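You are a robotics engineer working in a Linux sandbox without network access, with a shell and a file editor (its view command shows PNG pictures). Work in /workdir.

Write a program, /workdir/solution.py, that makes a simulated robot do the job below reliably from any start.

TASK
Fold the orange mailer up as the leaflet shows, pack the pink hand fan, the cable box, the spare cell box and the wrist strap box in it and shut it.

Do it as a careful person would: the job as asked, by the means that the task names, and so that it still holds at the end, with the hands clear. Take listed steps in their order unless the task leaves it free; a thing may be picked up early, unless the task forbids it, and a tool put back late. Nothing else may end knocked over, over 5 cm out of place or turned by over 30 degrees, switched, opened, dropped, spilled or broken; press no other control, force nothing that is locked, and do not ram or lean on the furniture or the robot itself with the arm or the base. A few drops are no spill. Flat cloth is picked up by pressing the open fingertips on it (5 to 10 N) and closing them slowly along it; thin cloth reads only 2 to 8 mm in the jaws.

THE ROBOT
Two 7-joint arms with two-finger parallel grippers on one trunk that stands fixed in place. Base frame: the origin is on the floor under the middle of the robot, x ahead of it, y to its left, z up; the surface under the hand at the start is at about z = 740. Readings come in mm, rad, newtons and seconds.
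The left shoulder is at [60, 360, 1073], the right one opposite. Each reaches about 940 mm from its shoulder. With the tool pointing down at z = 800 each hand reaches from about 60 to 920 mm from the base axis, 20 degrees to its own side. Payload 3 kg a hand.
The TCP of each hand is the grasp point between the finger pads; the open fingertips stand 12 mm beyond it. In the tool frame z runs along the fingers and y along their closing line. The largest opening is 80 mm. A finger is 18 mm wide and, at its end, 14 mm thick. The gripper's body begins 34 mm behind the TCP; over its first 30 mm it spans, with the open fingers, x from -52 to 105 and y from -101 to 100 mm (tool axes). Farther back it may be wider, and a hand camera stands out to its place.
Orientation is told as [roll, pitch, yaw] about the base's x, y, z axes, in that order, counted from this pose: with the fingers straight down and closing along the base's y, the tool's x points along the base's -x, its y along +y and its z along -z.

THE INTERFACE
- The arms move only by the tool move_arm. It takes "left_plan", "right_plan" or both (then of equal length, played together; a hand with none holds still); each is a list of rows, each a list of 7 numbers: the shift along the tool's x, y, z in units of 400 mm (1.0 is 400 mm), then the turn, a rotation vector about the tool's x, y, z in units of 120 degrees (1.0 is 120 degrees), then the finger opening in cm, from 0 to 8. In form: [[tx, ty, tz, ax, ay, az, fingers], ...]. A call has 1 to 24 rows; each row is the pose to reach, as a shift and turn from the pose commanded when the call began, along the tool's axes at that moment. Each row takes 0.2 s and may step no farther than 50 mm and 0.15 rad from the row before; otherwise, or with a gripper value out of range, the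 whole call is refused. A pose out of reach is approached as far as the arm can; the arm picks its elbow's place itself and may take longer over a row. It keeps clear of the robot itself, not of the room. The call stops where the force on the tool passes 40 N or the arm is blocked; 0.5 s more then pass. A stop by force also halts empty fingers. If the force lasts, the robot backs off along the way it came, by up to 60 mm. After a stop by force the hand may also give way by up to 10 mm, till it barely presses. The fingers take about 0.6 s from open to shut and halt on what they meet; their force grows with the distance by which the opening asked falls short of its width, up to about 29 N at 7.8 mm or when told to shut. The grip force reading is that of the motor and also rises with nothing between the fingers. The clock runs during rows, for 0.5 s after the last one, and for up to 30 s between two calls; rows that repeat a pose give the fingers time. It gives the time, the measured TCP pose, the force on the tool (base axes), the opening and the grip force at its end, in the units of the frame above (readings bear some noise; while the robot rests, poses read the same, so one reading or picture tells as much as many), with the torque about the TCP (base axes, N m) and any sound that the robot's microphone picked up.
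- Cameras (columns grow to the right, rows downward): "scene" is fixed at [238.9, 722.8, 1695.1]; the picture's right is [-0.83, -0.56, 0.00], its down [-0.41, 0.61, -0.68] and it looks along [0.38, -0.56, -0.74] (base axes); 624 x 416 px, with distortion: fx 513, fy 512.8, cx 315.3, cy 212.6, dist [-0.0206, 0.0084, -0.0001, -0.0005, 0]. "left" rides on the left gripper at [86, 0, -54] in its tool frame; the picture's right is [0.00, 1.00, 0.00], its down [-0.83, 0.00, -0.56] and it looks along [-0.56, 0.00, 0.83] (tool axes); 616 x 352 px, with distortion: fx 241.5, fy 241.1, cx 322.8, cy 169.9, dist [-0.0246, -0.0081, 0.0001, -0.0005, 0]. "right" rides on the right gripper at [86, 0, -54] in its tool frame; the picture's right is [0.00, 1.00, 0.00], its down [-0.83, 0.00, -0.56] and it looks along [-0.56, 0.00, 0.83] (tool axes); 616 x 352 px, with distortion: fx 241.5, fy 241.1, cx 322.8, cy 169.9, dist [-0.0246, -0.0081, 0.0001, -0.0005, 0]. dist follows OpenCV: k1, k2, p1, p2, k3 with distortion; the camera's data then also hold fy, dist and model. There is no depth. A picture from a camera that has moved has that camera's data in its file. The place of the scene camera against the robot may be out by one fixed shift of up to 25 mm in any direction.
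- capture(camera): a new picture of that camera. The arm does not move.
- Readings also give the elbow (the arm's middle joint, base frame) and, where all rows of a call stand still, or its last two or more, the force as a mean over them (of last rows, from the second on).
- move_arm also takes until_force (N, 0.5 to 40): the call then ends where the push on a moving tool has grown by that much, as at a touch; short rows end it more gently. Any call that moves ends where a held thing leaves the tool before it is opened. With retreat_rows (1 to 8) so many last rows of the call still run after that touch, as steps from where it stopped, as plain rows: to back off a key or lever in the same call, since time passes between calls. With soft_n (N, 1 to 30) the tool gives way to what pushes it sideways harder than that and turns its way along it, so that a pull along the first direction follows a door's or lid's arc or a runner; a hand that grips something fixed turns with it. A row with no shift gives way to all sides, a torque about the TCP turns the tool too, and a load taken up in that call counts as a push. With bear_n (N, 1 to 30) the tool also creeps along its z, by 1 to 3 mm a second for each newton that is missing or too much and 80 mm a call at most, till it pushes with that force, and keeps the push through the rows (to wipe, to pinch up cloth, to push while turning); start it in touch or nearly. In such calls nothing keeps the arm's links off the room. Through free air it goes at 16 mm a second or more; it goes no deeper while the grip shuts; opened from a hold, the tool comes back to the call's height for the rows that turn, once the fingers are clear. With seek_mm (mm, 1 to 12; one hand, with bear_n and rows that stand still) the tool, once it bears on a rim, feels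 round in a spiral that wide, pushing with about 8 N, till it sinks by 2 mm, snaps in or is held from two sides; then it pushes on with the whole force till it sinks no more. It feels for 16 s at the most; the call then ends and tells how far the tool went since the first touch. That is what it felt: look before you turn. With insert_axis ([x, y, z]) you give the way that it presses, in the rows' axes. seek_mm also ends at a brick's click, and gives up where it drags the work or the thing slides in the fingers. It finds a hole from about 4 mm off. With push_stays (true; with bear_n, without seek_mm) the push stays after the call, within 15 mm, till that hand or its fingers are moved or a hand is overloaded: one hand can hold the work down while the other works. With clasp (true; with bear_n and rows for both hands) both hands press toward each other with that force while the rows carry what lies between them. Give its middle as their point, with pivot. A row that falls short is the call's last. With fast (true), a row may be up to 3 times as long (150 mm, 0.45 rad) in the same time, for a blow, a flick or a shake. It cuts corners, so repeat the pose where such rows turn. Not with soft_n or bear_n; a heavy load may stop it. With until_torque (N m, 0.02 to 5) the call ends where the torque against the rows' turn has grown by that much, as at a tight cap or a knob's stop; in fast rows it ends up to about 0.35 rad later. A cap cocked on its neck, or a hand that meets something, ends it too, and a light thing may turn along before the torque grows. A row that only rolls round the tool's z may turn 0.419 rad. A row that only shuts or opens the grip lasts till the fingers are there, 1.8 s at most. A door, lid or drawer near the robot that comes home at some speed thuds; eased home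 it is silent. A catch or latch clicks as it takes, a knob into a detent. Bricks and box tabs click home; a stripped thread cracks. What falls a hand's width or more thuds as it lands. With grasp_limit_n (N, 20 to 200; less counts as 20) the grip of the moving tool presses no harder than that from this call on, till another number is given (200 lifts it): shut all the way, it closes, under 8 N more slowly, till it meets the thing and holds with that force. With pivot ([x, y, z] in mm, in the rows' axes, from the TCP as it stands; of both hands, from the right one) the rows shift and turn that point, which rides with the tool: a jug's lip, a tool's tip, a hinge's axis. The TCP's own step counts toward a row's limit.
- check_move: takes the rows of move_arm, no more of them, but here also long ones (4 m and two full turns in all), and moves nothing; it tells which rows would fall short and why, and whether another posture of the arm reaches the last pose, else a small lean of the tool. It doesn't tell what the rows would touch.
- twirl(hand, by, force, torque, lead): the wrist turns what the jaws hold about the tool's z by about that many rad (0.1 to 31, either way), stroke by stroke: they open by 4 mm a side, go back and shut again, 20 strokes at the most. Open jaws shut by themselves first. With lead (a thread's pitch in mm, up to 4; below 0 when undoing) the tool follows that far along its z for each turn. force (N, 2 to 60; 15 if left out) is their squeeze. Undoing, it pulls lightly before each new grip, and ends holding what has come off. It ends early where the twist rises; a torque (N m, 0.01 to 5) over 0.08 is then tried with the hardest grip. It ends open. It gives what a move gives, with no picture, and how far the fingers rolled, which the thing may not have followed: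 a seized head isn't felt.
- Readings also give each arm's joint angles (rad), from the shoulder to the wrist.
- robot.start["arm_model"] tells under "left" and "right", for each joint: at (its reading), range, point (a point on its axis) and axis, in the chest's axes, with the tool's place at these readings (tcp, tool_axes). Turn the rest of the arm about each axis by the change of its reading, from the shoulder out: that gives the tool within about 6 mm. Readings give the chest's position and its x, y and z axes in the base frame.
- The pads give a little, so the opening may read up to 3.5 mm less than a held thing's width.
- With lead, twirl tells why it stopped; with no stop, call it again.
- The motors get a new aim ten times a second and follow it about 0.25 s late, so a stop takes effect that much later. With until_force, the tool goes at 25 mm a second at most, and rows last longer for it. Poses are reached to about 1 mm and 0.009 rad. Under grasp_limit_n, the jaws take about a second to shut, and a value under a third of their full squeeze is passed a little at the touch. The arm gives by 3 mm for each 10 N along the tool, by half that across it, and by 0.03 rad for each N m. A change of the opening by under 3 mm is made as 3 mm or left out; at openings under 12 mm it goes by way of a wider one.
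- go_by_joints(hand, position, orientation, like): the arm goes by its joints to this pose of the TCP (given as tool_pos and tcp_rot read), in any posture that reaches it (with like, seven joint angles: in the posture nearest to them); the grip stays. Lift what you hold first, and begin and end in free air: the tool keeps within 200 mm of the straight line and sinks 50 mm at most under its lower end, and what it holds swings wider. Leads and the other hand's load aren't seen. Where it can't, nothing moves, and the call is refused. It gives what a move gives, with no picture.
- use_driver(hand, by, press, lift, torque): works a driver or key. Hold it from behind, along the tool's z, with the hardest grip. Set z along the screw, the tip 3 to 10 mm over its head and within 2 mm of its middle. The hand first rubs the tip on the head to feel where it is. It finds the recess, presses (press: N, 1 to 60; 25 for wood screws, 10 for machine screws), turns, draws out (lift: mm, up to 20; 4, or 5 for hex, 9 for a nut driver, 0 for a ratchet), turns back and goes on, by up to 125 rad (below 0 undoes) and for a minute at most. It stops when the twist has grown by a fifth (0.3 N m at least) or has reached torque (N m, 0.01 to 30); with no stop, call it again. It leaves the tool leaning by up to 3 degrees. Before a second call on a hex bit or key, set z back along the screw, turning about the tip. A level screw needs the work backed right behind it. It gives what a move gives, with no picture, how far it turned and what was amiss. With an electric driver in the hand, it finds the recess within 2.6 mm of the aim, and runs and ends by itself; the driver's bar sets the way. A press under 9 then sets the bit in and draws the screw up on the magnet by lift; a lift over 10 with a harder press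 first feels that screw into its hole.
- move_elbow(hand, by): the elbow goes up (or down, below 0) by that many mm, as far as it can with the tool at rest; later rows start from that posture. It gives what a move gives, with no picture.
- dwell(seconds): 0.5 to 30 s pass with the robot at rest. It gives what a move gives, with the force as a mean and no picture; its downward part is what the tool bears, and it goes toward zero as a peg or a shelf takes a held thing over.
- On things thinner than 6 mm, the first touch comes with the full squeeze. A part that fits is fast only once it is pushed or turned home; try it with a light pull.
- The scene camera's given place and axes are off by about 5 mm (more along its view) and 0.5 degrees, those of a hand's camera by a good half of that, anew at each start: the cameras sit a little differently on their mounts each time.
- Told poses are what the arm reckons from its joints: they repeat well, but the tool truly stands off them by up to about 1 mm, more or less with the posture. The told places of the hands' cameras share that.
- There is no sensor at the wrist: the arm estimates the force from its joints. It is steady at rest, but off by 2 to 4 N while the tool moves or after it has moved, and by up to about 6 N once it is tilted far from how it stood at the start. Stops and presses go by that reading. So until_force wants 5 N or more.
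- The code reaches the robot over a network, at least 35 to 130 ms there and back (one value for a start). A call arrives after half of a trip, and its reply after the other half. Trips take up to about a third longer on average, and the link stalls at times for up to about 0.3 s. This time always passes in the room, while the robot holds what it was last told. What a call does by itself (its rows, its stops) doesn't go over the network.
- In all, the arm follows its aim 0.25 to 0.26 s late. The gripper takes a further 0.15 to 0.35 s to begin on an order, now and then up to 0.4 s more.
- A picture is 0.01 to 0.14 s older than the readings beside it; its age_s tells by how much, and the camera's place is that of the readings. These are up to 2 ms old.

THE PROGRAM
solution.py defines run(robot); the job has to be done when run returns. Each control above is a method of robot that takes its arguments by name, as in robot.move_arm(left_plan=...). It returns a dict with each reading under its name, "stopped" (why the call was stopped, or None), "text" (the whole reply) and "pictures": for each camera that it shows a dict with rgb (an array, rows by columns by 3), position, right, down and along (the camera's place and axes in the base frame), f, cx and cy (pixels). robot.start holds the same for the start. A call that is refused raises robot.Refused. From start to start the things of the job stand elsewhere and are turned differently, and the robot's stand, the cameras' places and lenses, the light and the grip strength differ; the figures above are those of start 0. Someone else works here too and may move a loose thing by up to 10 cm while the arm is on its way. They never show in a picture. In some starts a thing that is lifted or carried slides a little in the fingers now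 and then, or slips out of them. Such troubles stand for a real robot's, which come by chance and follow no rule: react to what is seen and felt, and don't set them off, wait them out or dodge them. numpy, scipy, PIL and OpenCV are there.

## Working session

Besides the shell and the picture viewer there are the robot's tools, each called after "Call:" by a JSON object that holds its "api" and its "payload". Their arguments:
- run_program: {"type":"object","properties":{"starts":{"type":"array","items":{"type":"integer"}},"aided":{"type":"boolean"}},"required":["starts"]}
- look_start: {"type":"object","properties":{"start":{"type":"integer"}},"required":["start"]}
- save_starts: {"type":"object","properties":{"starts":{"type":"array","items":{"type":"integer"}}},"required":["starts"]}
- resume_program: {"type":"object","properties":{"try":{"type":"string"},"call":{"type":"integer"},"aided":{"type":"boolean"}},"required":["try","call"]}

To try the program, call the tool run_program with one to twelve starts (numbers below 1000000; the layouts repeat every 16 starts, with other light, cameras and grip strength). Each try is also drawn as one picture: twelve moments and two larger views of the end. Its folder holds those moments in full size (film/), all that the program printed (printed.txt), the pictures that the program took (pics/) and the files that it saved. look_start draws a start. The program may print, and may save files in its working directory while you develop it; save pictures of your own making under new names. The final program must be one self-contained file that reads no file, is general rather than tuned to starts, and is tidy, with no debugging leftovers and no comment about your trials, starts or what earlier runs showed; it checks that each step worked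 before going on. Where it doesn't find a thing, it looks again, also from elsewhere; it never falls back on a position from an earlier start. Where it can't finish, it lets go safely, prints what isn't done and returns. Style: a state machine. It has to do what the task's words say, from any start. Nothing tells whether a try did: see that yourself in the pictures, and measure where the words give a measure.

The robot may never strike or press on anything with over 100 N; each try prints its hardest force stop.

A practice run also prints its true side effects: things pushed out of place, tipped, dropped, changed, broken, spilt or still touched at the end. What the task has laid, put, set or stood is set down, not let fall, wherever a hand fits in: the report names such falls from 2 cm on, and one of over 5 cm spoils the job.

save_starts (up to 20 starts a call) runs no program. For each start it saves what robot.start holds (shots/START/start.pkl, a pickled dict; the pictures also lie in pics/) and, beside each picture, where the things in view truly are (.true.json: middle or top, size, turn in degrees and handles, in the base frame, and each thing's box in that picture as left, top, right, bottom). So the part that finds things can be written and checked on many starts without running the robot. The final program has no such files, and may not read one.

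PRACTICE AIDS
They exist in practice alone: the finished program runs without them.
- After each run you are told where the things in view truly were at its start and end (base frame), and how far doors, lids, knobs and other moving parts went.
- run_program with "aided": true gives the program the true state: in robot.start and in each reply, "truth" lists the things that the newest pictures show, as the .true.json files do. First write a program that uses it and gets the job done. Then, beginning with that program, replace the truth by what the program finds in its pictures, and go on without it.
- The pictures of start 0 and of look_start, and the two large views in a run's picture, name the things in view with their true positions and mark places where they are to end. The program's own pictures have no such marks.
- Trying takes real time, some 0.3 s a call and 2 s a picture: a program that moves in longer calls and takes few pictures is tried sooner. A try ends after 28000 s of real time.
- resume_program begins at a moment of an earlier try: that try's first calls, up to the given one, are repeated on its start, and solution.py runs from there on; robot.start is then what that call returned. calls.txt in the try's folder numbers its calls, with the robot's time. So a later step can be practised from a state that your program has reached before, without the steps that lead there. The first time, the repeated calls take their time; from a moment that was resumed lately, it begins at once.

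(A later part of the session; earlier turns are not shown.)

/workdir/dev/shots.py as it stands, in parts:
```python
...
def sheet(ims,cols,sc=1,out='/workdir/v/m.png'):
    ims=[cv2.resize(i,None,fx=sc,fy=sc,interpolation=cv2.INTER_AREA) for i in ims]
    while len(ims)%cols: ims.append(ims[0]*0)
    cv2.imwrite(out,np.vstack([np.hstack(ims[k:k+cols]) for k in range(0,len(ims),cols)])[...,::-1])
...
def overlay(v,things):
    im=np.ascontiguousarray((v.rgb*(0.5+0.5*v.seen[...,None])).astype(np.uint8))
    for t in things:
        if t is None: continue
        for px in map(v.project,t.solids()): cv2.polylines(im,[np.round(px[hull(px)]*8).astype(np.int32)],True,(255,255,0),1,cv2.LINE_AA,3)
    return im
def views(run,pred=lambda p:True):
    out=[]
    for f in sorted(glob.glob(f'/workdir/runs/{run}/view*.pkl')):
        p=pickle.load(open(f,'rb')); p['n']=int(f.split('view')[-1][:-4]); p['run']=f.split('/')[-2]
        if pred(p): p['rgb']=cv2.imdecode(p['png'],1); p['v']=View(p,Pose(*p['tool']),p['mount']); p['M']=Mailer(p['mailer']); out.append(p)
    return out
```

View /workdir/v/m.png

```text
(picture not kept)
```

```bash
cd /workdir; grep -B2 'FAIL turn_ears' runs/065_start3[48]/log.txt -h | grep -v '^#' | cut -c1-250; grep -h -E 'passed its limit' runs/065_start3[78]/log.txt | cut -c1-200; sed -n '/## 132 turn_ears/,/## 156/p' runs/065_start38/log.txt | cut -c1-170 | sed -n '7,30p'; cd dev; cat > t9.py <<'E'
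from shots import *
P=views('065_start47',lambda p:p['expected'] is not None and 180<p['n']<186)
M=views('065_start47',lambda p:185<p['n']<190)[0]['M']
sheet([overlay(p['v'],[M]) for p in P],2)
E
python t9.py
```

```text
139  l[-171.8,53.7,53.3]F[-1,2,2]g80 Lbe=-14
140  l[-116.4,8.7,54.7]F[-3,2,0]g48 M[503,30,741]-91t0 Lbe=61 !left hand out of reach,approached as far as the arm can: row 15 (row 15: the arm would meet the other arm; short by 5.0 mm and 0.14 rad)
--
164  l[-173.7,52.6,52.5]F[0,2,1]g80 
165  l[-119.6,7.9,54.0]F[-2,1,3]g46 Lbe=61 Lfe=119 !left hand out of reach,approached as far as the arm can: row 15 (row 15: the arm would meet the other arm; short by 5.0 mm and 0.14 rad)
243  l[-110.5,0.2,51.3]F[1,-2,1]g10 M[495,-28,741]-90t0 Lin=105 Ltop=75 !stopped in row 1 (left hand): the force on the tool passed its limit at 40 N (the readings are from after the stop); the comman
468  r[239.5,60.9,326.7]F[-3,1,0]g80 M[495,-30,741]-91t0  !stopped in row 4 (left hand): the force on the tool passed its limit at 40 N (the readings are from after the stop); the commanded pose is no
## FAIL shut(1): stopped in row 4 (left hand): the force on the tool passed its limit at 40 N (the readings are from after the stop); the commanded pose is now the measured one
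271  l[-110.2,-1.2,51.3]F[1,1,0]g9 M[502,3,741]-88t0 F=89 Lin=107 Ltop=73 !stopped in row 7 (right hand): the force on the tool passed its limit at 70 N (the readings are from after the stop); the com
139  r[84.6,-70.1,46.6]F[-2,0,24]g3 
140  l[-183.2,41.7,53.4]F[-10,3,2]g80 M[505,-1,741]-92t0 Lbe=-14
141  l[-67.3,20.3,55.4]F[0,1,1]g20 M[502,0,741]-90t0 B=86 Lbe=5
142  l[-67.3,20.4,55.6]F[0,1,1]g20 r[84.0,-70.4,45.6]F[-1,0,22]g3 
143  l[-113.7,6.3,98.2]F[-1,0,-1]g44 
144  l[-160.9,-76.8,54.1]F[0,0,0]g48 
145  l[-67.4,-27.4,55.9]F[0,2,0]g20 Lfe=138 HH14:body/block
146  l[-66.5,-26.4,55.9]F[0,2,0]g20 r[85.0,-69.5,44.9]F[-1,1,21]g3 M[501,1,741]-90t0 
147  l[-120.9,-15.2,98.5]F[-1,0,1]g27 M[501,1,741]-89t0 Lfe=80
148  l[-242.5,-59.6,141.6]F[1,1,1]g30 
149  r[83.1,-71.1,44.6]F[-1,1,0]g30 M[501,0,741]-89t0 B=85 F=87
150  r[81.8,-70.1,50.8]F[-1,0,-1]g30 
151  r[81.7,-70.2,50.7]F[-1,0,-1]g30 
152  r[82.3,-70.5,50.8]F[-1,0,0]g30 
153  r[235.0,-77.3,181.6]F[-2,1,0]g30 
154  l[-306.1,24.5,271.5]F[1,2,2]g80 r[300.2,14.0,271.4]F[0,-1,0]g80 
  seen 500,3,-89 agree 0.97 err -0.7,2.7,-0.3 Lfe=86/80 Lbe=5/5
## 156 turn_ears(-1) t=337
```

View /workdir/v/m.png

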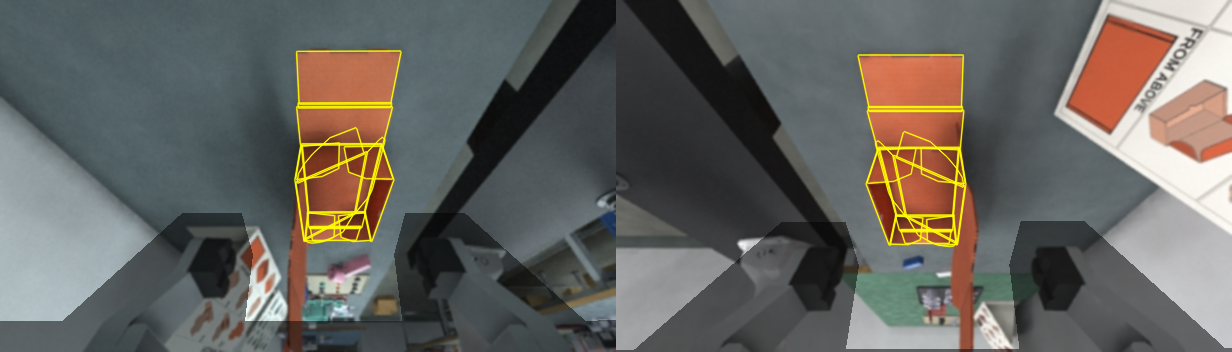

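```bash
cd /workdir; wc -l dev/*.py; cat dev/use
```

```text
   77 dev/dbg.py
    2 dev/ed.py
  384 dev/fold.py
  163 dev/job.py
   18 dev/kin.py
   11 dev/lay.py
  127 dev/model.py
   12 dev/mont.py
  247 dev/motion.py
  127 dev/pack.py
  157 dev/plan.py
   72 dev/scene.py
   33 dev/shape.py
   43 dev/shots.py
  242 dev/sight.py
   14 dev/st.py
   13 dev/t1.py
   16 dev/t2.py
   18 dev/t3.py
    7 dev/t4.py
   24 dev/t5.py
    6 dev/t6.py
   10 dev/t7.py
   12 dev/t8.py
    4 dev/t9.py
   26 dev/util.py
   62 dev/wrap.py
 1927 total
#!/bin/bash
# make solution.py the debug wrapper with the given options
cat > /workdir/solution.py <<EE
import sys
sys.path.insert(0,'/workdir/dev')
from wrap import run,OPT
OPT.update($1)
EE
```

```bash
cd /workdir/dev; cat motion.py model.py
```

```text
import re

import numpy as np
from scipy.spatial.transform import Rotation

HANDS = ("left", "right")
SIDES = (1, -1)
TABLE_Z = 740.0
TIP = 12.0                                   # fingertips beyond the TCP
SHOULDER = {"left": np.array([60.0, 360.0]), "right": np.array([60.0, -360.0])}
TOOL_DOWN = np.diag([-1.0, 1.0, -1.0])
UP = np.array([0.0, 0.0, 1.0])


class StepFailed(Exception):
    """A step did not have its effect; the state machine decides what follows."""


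def sind(a):
    return np.sin(np.radians(a))


def cosd(a):
    return np.cos(np.radians(a))


def vec(*v):
    return np.array(v, float)


def unit(v):
    return np.asarray(v, float) / np.linalg.norm(v)


def turn(axis, degrees):
    return Rotation.from_rotvec(unit(axis) * np.radians(degrees)).as_matrix()


def wrap(degrees, period=360.0):
    return (degrees + period / 2) % period - period / 2


def sweep(a, b, step):
    """Values from a (left out) to b, no farther apart than step."""
    return np.linspace(a, b, max(1, int(np.ceil(abs(b - a) / step))) + 1)[1:]


class Pose:
    """A TCP pose in the base frame, with the opening of the jaws in mm."""

    def __init__(self, p, R, gap):
        self.p, self.R, self.gap = np.array(p, float), R, float(gap)

    def moved(self, shift):
        return Pose(self.p + shift, self.R, self.gap)

    def opened(self, gap):
        return Pose(self.p, self.R, gap)

    def turned(self, axis, degrees):
        return Pose(self.p, self.R @ turn(axis, degrees), self.gap)

    def at_height(self, z):
        return self.moved(UP * (TABLE_Z + z - self.p[2]))


def spare_reach(hand, pose):
    """How much farther, in mm, the arm could stretch at this pose."""
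    wrist = pose.p - 210 * pose.R[:, 2] - np.r_[SHOULDER[hand], 1073.0]
    along = wrist @ pose.R[:, 2]
    return 715 - np.hypot(np.sqrt(wrist @ wrist - along ** 2) - 88, along)


def comfortable(hand, pose, spare):
    """Whether a pose with the fingers roughly down leaves the arm stretch, room and wrist twist."""
    mirror = 1 if hand == "right" else -1
    wrist = (pose.p - 210 * pose.R[:, 2])[:2] - SHOULDER[hand]
    bearing = mirror * np.degrees(np.arctan2(wrist[1], wrist[0]))
    yaw = 90 + wrap(mirror * np.degrees(np.arctan2(-pose.R[1, 0], -pose.R[0, 0])) - 90)
    radius = np.linalg.norm(wrist)
    bent_back = np.degrees(np.arccos(min(1, -pose.R[2, 2]))) * (pose.R[:2, 2] @ wrist > 0)
    return (spare_reach(hand, pose) > spare and radius > 303 + spare / 2 and wrist[0] > 170 + spare
            and bent_back < radius / 10 - 3 and -80 < yaw < 260 and -105 < yaw - bearing < 195)


class Frame:
    """A frame on the table top. With side -1 it is mirrored, so that one
    description of a fold serves both halves of the mailer and both hands."""

    def __init__(self, x, y, yaw, side=1):
        self.x, self.y, self.yaw, self.side = x, y, yaw, side
        self.origin = vec(x, y, TABLE_Z)
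        self.axes = turn(UP, yaw) @ np.diag([side, 1.0, 1.0])
        self.worker, self.helper = HANDS[::-side]

    def on(self, side):
        return Frame(self.x, self.y, self.yaw, side)

    def point(self, p):
        return self.origin + np.asarray(p, float) @ self.axes.T

    def direction(self, d):
        return self.axes @ np.asarray(d, float)

    def local(self, p):
        return (np.asarray(p, float) - self.origin) @ self.axes

    def pose(self, p, fingers, camera, gap, across=0.0, along=TIP):
        """The pose whose tool point (0, across, along) lies at p."""
        z = unit(self.direction(fingers))
        x = self.direction(camera)
        x = unit(x - z * (x @ z))
        R = np.column_stack([x, np.cross(z, x), z])
        return Pose(self.point(p) - R @ vec(0, self.side * across, along), R, gap)


class Arms:
    """Absolute moves of both arms on top of the robot's relative rows."""

    def __init__(self, robot):
        self.robot, self.reading = robot, robot.start
        self.aim = {hand: self.pose(hand) for hand in HANDS}
        self.clicks = 0
        self.trails = {}                     # the way that each loaded hand has come

    def pose(self, hand):
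        R = Rotation.from_euler("xyz", self.reading[hand + "_tcp_rot"]).as_matrix() @ TOOL_DOWN
        return Pose(self.reading[hand + "_tool_pos"], R, np.clip(self.gap(hand), 0, 80))

    def gap(self, hand):
        return self.reading[hand + "_grip_width"]

    def force(self, hand):
        return np.array(self.reading[hand + "_contact_force"])

    def holds(self, hand):
        return self.reading[hand + "_grasp_force"] > 3.5 and self.gap(hand) > self.aim[hand].gap + 1

    def go(self, hand, path, **options):
        return self.together({hand: path}, **options)

    def together(self, paths, step=40.0, swing=0.14, **options):
        """Lead hands through their waypoints in step; step and swing bound one row."""
        paths = {h: p if isinstance(p, list) else [p] for h, p in paths.items()}
        rows = {h: [self.aim[h]] for h in paths}
        for i in range(max(map(len, paths.values()))):
            legs = {h: (rows[h][-1], p[min(i, len(p) - 1)]) for h, p in paths.items()}
            turns = {h: Rotation.from_matrix(a.R.T @ b.R).as_rotvec() for h, (a, b) in legs.items()}
            count = max(max(np.linalg.norm(b.p - a.p) / step, np.linalg.norm(turns[h]) / swing)
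                        for h, (a, b) in legs.items())
            for t in sweep(0, 1, 1 / max(count, 1)):
                for h, (a, b) in legs.items():
                    R = a.R @ Rotation.from_rotvec(turns[h] * t).as_matrix()
                    rows[h].append(Pose(a.p + (b.p - a.p) * t, R, b.gap))
        for first in range(1, max(map(len, rows.values())), 24):
            aims = dict(self.aim)
            stop = self._play({h: r[first:first + 24] for h, r in rows.items()}, options)
            row = re.search(r"row (\d+)", stop or "")
            done = first + (int(row.group(1)) if row else 1 if stop else 24)
            for hand, trail in self.trails.items():
                trail += rows.get(hand, [])[first:done - bool(stop)]
            if stop and "held thing" in stop and not self.trails:
                rest = {h: rows[h][min(done, len(rows[h]) - 1):] if h in rows else aims[h] for h in HANDS}
                return self.together(rest, step, swing, **options)
            if stop:
                raise StepFailed(stop)

    def _play(self, rows, options):
        plans = {}
        for hand, poses in rows.items():
            a = self.aim[hand]
            plans[hand + "_plan"] = [
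                np.r_[a.R.T @ (b.p - a.p) / 400,
                      Rotation.from_matrix(a.R.T @ b.R).as_rotvec() / np.radians(120),
                      b.gap / 10].tolist() for b in poses]
        self._take(self.robot.move_arm(**plans, **options))
        self.aim.update({hand: poses[-1] for hand, poses in rows.items()})
        if self.reading["stopped"]:
            self._settle(HANDS)
            return self.reading["stopped"]
        short = re.findall(r"(left|right) hand out of reach\D*(\d+)", self.reading["text"])
        if short:
            self.aim.update({hand: poses[int(short[0][1]) - 1] for hand, poses in rows.items()})
            self._settle([hand for hand, _ in short])
            return f"row {short[0][1]} was out of reach"

    def _take(self, reading):
        self.reading = reading
        self.clicks += sum(line.count("click") for line in re.findall(r"heard:.*", reading["text"]))

    def _settle(self, hands):
        for hand in hands:
            self.aim[hand] = self.pose(hand).opened(self.aim[hand].gap)

    def unwind(self, hand, pose):
        """If the shoulder has wound itself up, come to this pose again in the plain, elbow-up posture."""
        if abs(self.reading[hand + "_joint angles"][2]) < 1.2:
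            return
        rot = Rotation.from_matrix(pose.R @ TOOL_DOWN).as_euler("xyz")
        mirror = 1 if hand == "right" else -1
        bearing = mirror * np.arctan2(*(pose.p[:2] - SHOULDER[hand])[::-1])
        like = [bearing, 0.3, 0.0, 2.3, 0.0, 0.6, bearing - mirror * rot[2]]
        self._take(self.robot.go_by_joints(hand=hand, position=pose.p.tolist(), orientation=rot.tolist(), like=like))
        self.aim[hand] = pose.opened(self.aim[hand].gap)

    def jaws(self, hand, gap):
        self.go(hand, self.aim[hand].opened(gap))

    def release(self, hand, gap=30):
        """Open, and twist a little so that no card clings to a pad."""
        free = self.aim[hand].opened(gap)
        self.go(hand, free)
        self.go(hand, [free.turned(UP, 10), free.turned(UP, 10), free])

    def wait(self, seconds):
        while seconds >= 0.5:
            self._take(self.robot.dwell(seconds=min(seconds, 30)))
            seconds -= 30

    def press(self, hand, touch, depth):
        """Ease down on a level surface met at the pose touch, and aim depth mm into it."""
        self.go(hand, touch.moved(6 * UP), step=14)
        self.bear_down(hand, touch, depth)

    def bear_down(self, hand, touch, depth):
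        """The arm gives way outward as it presses, so its aim is also drawn toward the shoulder."""
        inward = np.r_[unit(SHOULDER[hand] - touch.p[:2]), 0]
        self.go(hand, [touch, touch.moved((0.37 * inward - UP) * depth)], step=2)

    def rise(self, height):
        self.together({hand: aim.at_height(max(height, aim.p[2] - TABLE_Z)) for hand, aim in self.aim.items()}, step=25)

    def back_off(self):
        """Put back what is carried, let go and draw the hands out of the work, the one that presses last."""
        trails, self.trails = self.trails, {}
        for hand, trail in trails.items():
            if self.holds(hand):
                self.go(hand, trail[::-1], step=12)
        for hand in sorted(HANDS, key=lambda hand: self.force(hand)[2]):
            self.jaws(hand, max(self.pose(hand).gap, min(self.gap(hand) + 16, 50)))
            fingers = self.aim[hand].R[:, 2]
            self.go(hand, self.aim[hand].moved(10 * UP - fingers * (140 if fingers[2] > -0.5 else 45)), step=10)
        self.rise(300)

    def true_aims(self):
        """In free air each hand stands where it is told to, whatever stops have done to its aim."""
        self._settle([hand for hand in HANDS if np.linalg.norm(self.pose(hand).p - self.aim[hand].p) > 2.5])
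from collections import namedtuple
from motion import *
# ---------------------------------------------------------------- the things

CARD = 3.0


def slab(outline, low, high):
    """The corners of an upright convex prism."""
    return np.array([(x, y, z) for z in (low, high) for x, y in outline], float)


def rectangle(x0, x1, y0, y1):
    return [(x0, y0), (x1, y0), (x1, y1), (x0, y1)]


def die_cut():
    """The blank's panels as name: (parent, point on the crease, crease axis, corners).
    X runs along the base's long side and Y toward the lid; side panels carry their side."""
    tuck = [(97.5, 278.7), (97.5, 327), (94.5, 337), (87, 344.5), (77, 347.3)]
    ear = [(110, 72), (175.3, 72), (175.3, 126), (150, 139.5), (110, 142)]
    wing = [(102.3, 146), (120, 150), (135.5, 160.5), (150, 176), (167.7, 204), (167.7, 248.5), (102.3, 272)]
    panels = {"base": (None, (0, 0), (1, 0), rectangle(-113.2, 113.2, -69, 69)),
              "front": ("base", (0, -69), (-1, 0), rectangle(-110, 110, -144.6, -69)),
              "back": ("base", (0, 69), (1, 0), rectangle(-110, 110, 69, 144)),
              "lid": ("back", (0, 144), (1, 0), rectangle(-102.3, 102.3, 144, 278.7)),
              "tuck": ("lid", (0, 278.7), (1, 0), tuck + [(-x, y) for x, y in tuck[::-1]])}
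    for s in SIDES:
        for name, parent, crease, outline in (
                ("front ear", "front", 110, [(x, -y) for x, y in ear]),
                ("back ear", "back", 110, ear),
                ("wing", "lid", 102.3, wing),
                ("outer", "base", 113.2, rectangle(113.2, 188.4, -70.5, 70.5)),
                ("rim", ("outer", s), 188.4, rectangle(188.4, 195, -68, 68)),
                ("inner", ("rim", s), 195, [(195, -66.5), (268.7, -63.7), (268.7, 63.7), (195, 66.5)])):
            panels[name, s] = (parent, (s * crease, 0), (0, -s), [(s * x, y) for x, y in outline])
    return {name: (parent, vec(*crease, CARD / 2), vec(*axis, 0), slab(outline, 0, CARD))
            for name, (parent, crease, axis, outline) in panels.items()}


PANELS = die_cut()
SIDE_WALL = ("outer", "rim", "inner", "back ear", "front ear")
PLACE = ("x", "y", "yaw")
Grip = namedtuple("Grip", "tips camera width squeeze packs")


class Thing(dict):
    """What is known of a thing: its place on the table and the figures of its shape."""

    def frame(self, side=1):
        return Frame(self["x"], self["y"], self["yaw"], side)

    def but(self, changes):
        return type(self)({**self, **dict(changes)})

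    def moved(self, shift):
        return self.but({"x": self["x"] + shift[0], "y": self["y"] + shift[1]})

    def solids(self):
        frame = self.frame()
        return [frame.point(corners) + UP * self.get("z", 0) for corners in self.shape()]

    def bounds(self):
        """Boxes around the parts, in the thing's own frame."""
        return [(corners.min(0), corners.max(0)) for corners in self.shape()]

    def cloud(self):
        """Points spread over the tops of the parts."""
        points = [(x, y, high[2] + self.get("z", 0)) for low, high in self.bounds()
                  for x in (low[0], *sweep(low[0], high[0], 15)) for y in (low[1], *sweep(low[1], high[1], 15))]
        return self.frame().point(points)


class Mailer(Thing):
    """Also holds the angle of every crease, under the name of the panel that it carries."""

    def shape(self):
        placed = {None: (np.eye(3), np.zeros(3))}
        for name, (parent, crease, axis, _) in PANELS.items():
            R, shift = placed[parent]
            folded = R @ turn(axis, self[name]) if self[name] else R
            placed[name] = folded, shift + (R - folded) @ crease
        return [panel[3] @ placed[name][0].T + placed[name][1] for name, panel in PANELS.items()]


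class Carton(Thing):
    """A small box; its size is given as it lies: length, width, height."""

    period = 180

    def shape(self):
        length, width, height = self["size"]
        return [slab(rectangle(-length / 2, length / 2, -width / 2, width / 2), 0, height)]

    def postures(self):
        a, b, c = sorted(self["size"], reverse=True)
        return [self.but({"size": size}) for size in dict.fromkeys([(a, b, c), (a, c, b), (b, c, a)])]

    def grips(self):
        """The jaws stop just under the width, since the cartons are soft."""
        length, width, height = self["size"]
        return [Grip(vec(0, 0, max(7.5, height - 36)), vec(*camera, 0), span, span - 3, span == width)
                for camera, span in (((1, 0), width), ((-1, 0), width), ((0, 1), length), ((0, -1), length))]


class Fan(Thing):
    """The fan lies on the rim of its head and the end of its handle, the head toward X."""

    period = 360

    def shape(self):
        ring = [(cosd(a), sind(a)) for a in range(0, 360, 20)]
        head = slab([(59 + 27.5 * c, 27.5 + 27.5 * s) for c, s in ring], -27.5, 27.5)
        handle = slab([(-86, 6), (-80, 0), (30, 8), (27, 47), (-82, 40), (-87, 34)], -10.7, 10.7)
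        return [head[:, [0, 2, 1]], handle[:, [0, 2, 1]] + vec(0, self["offset"], 0)]

    def postures(self):
        return [self.but({"offset": offset}) for offset in (4.0, -4.0)]

    def grips(self):
        return [Grip(vec(-15, self["offset"], 31), vec(camera, 0, 0), 21.5, 0, camera < 0) for camera in SIDES]


GOODS = {"hand fan": Fan(colour="pink", offset=4.0),
         "spare cell box": Carton(colour="blue", size=(70, 24, 24)),
         "cable box": Carton(colour="white", size=(60, 36, 20)),
         "wrist strap box": Carton(colour="green", size=(50, 34, 18))}
```

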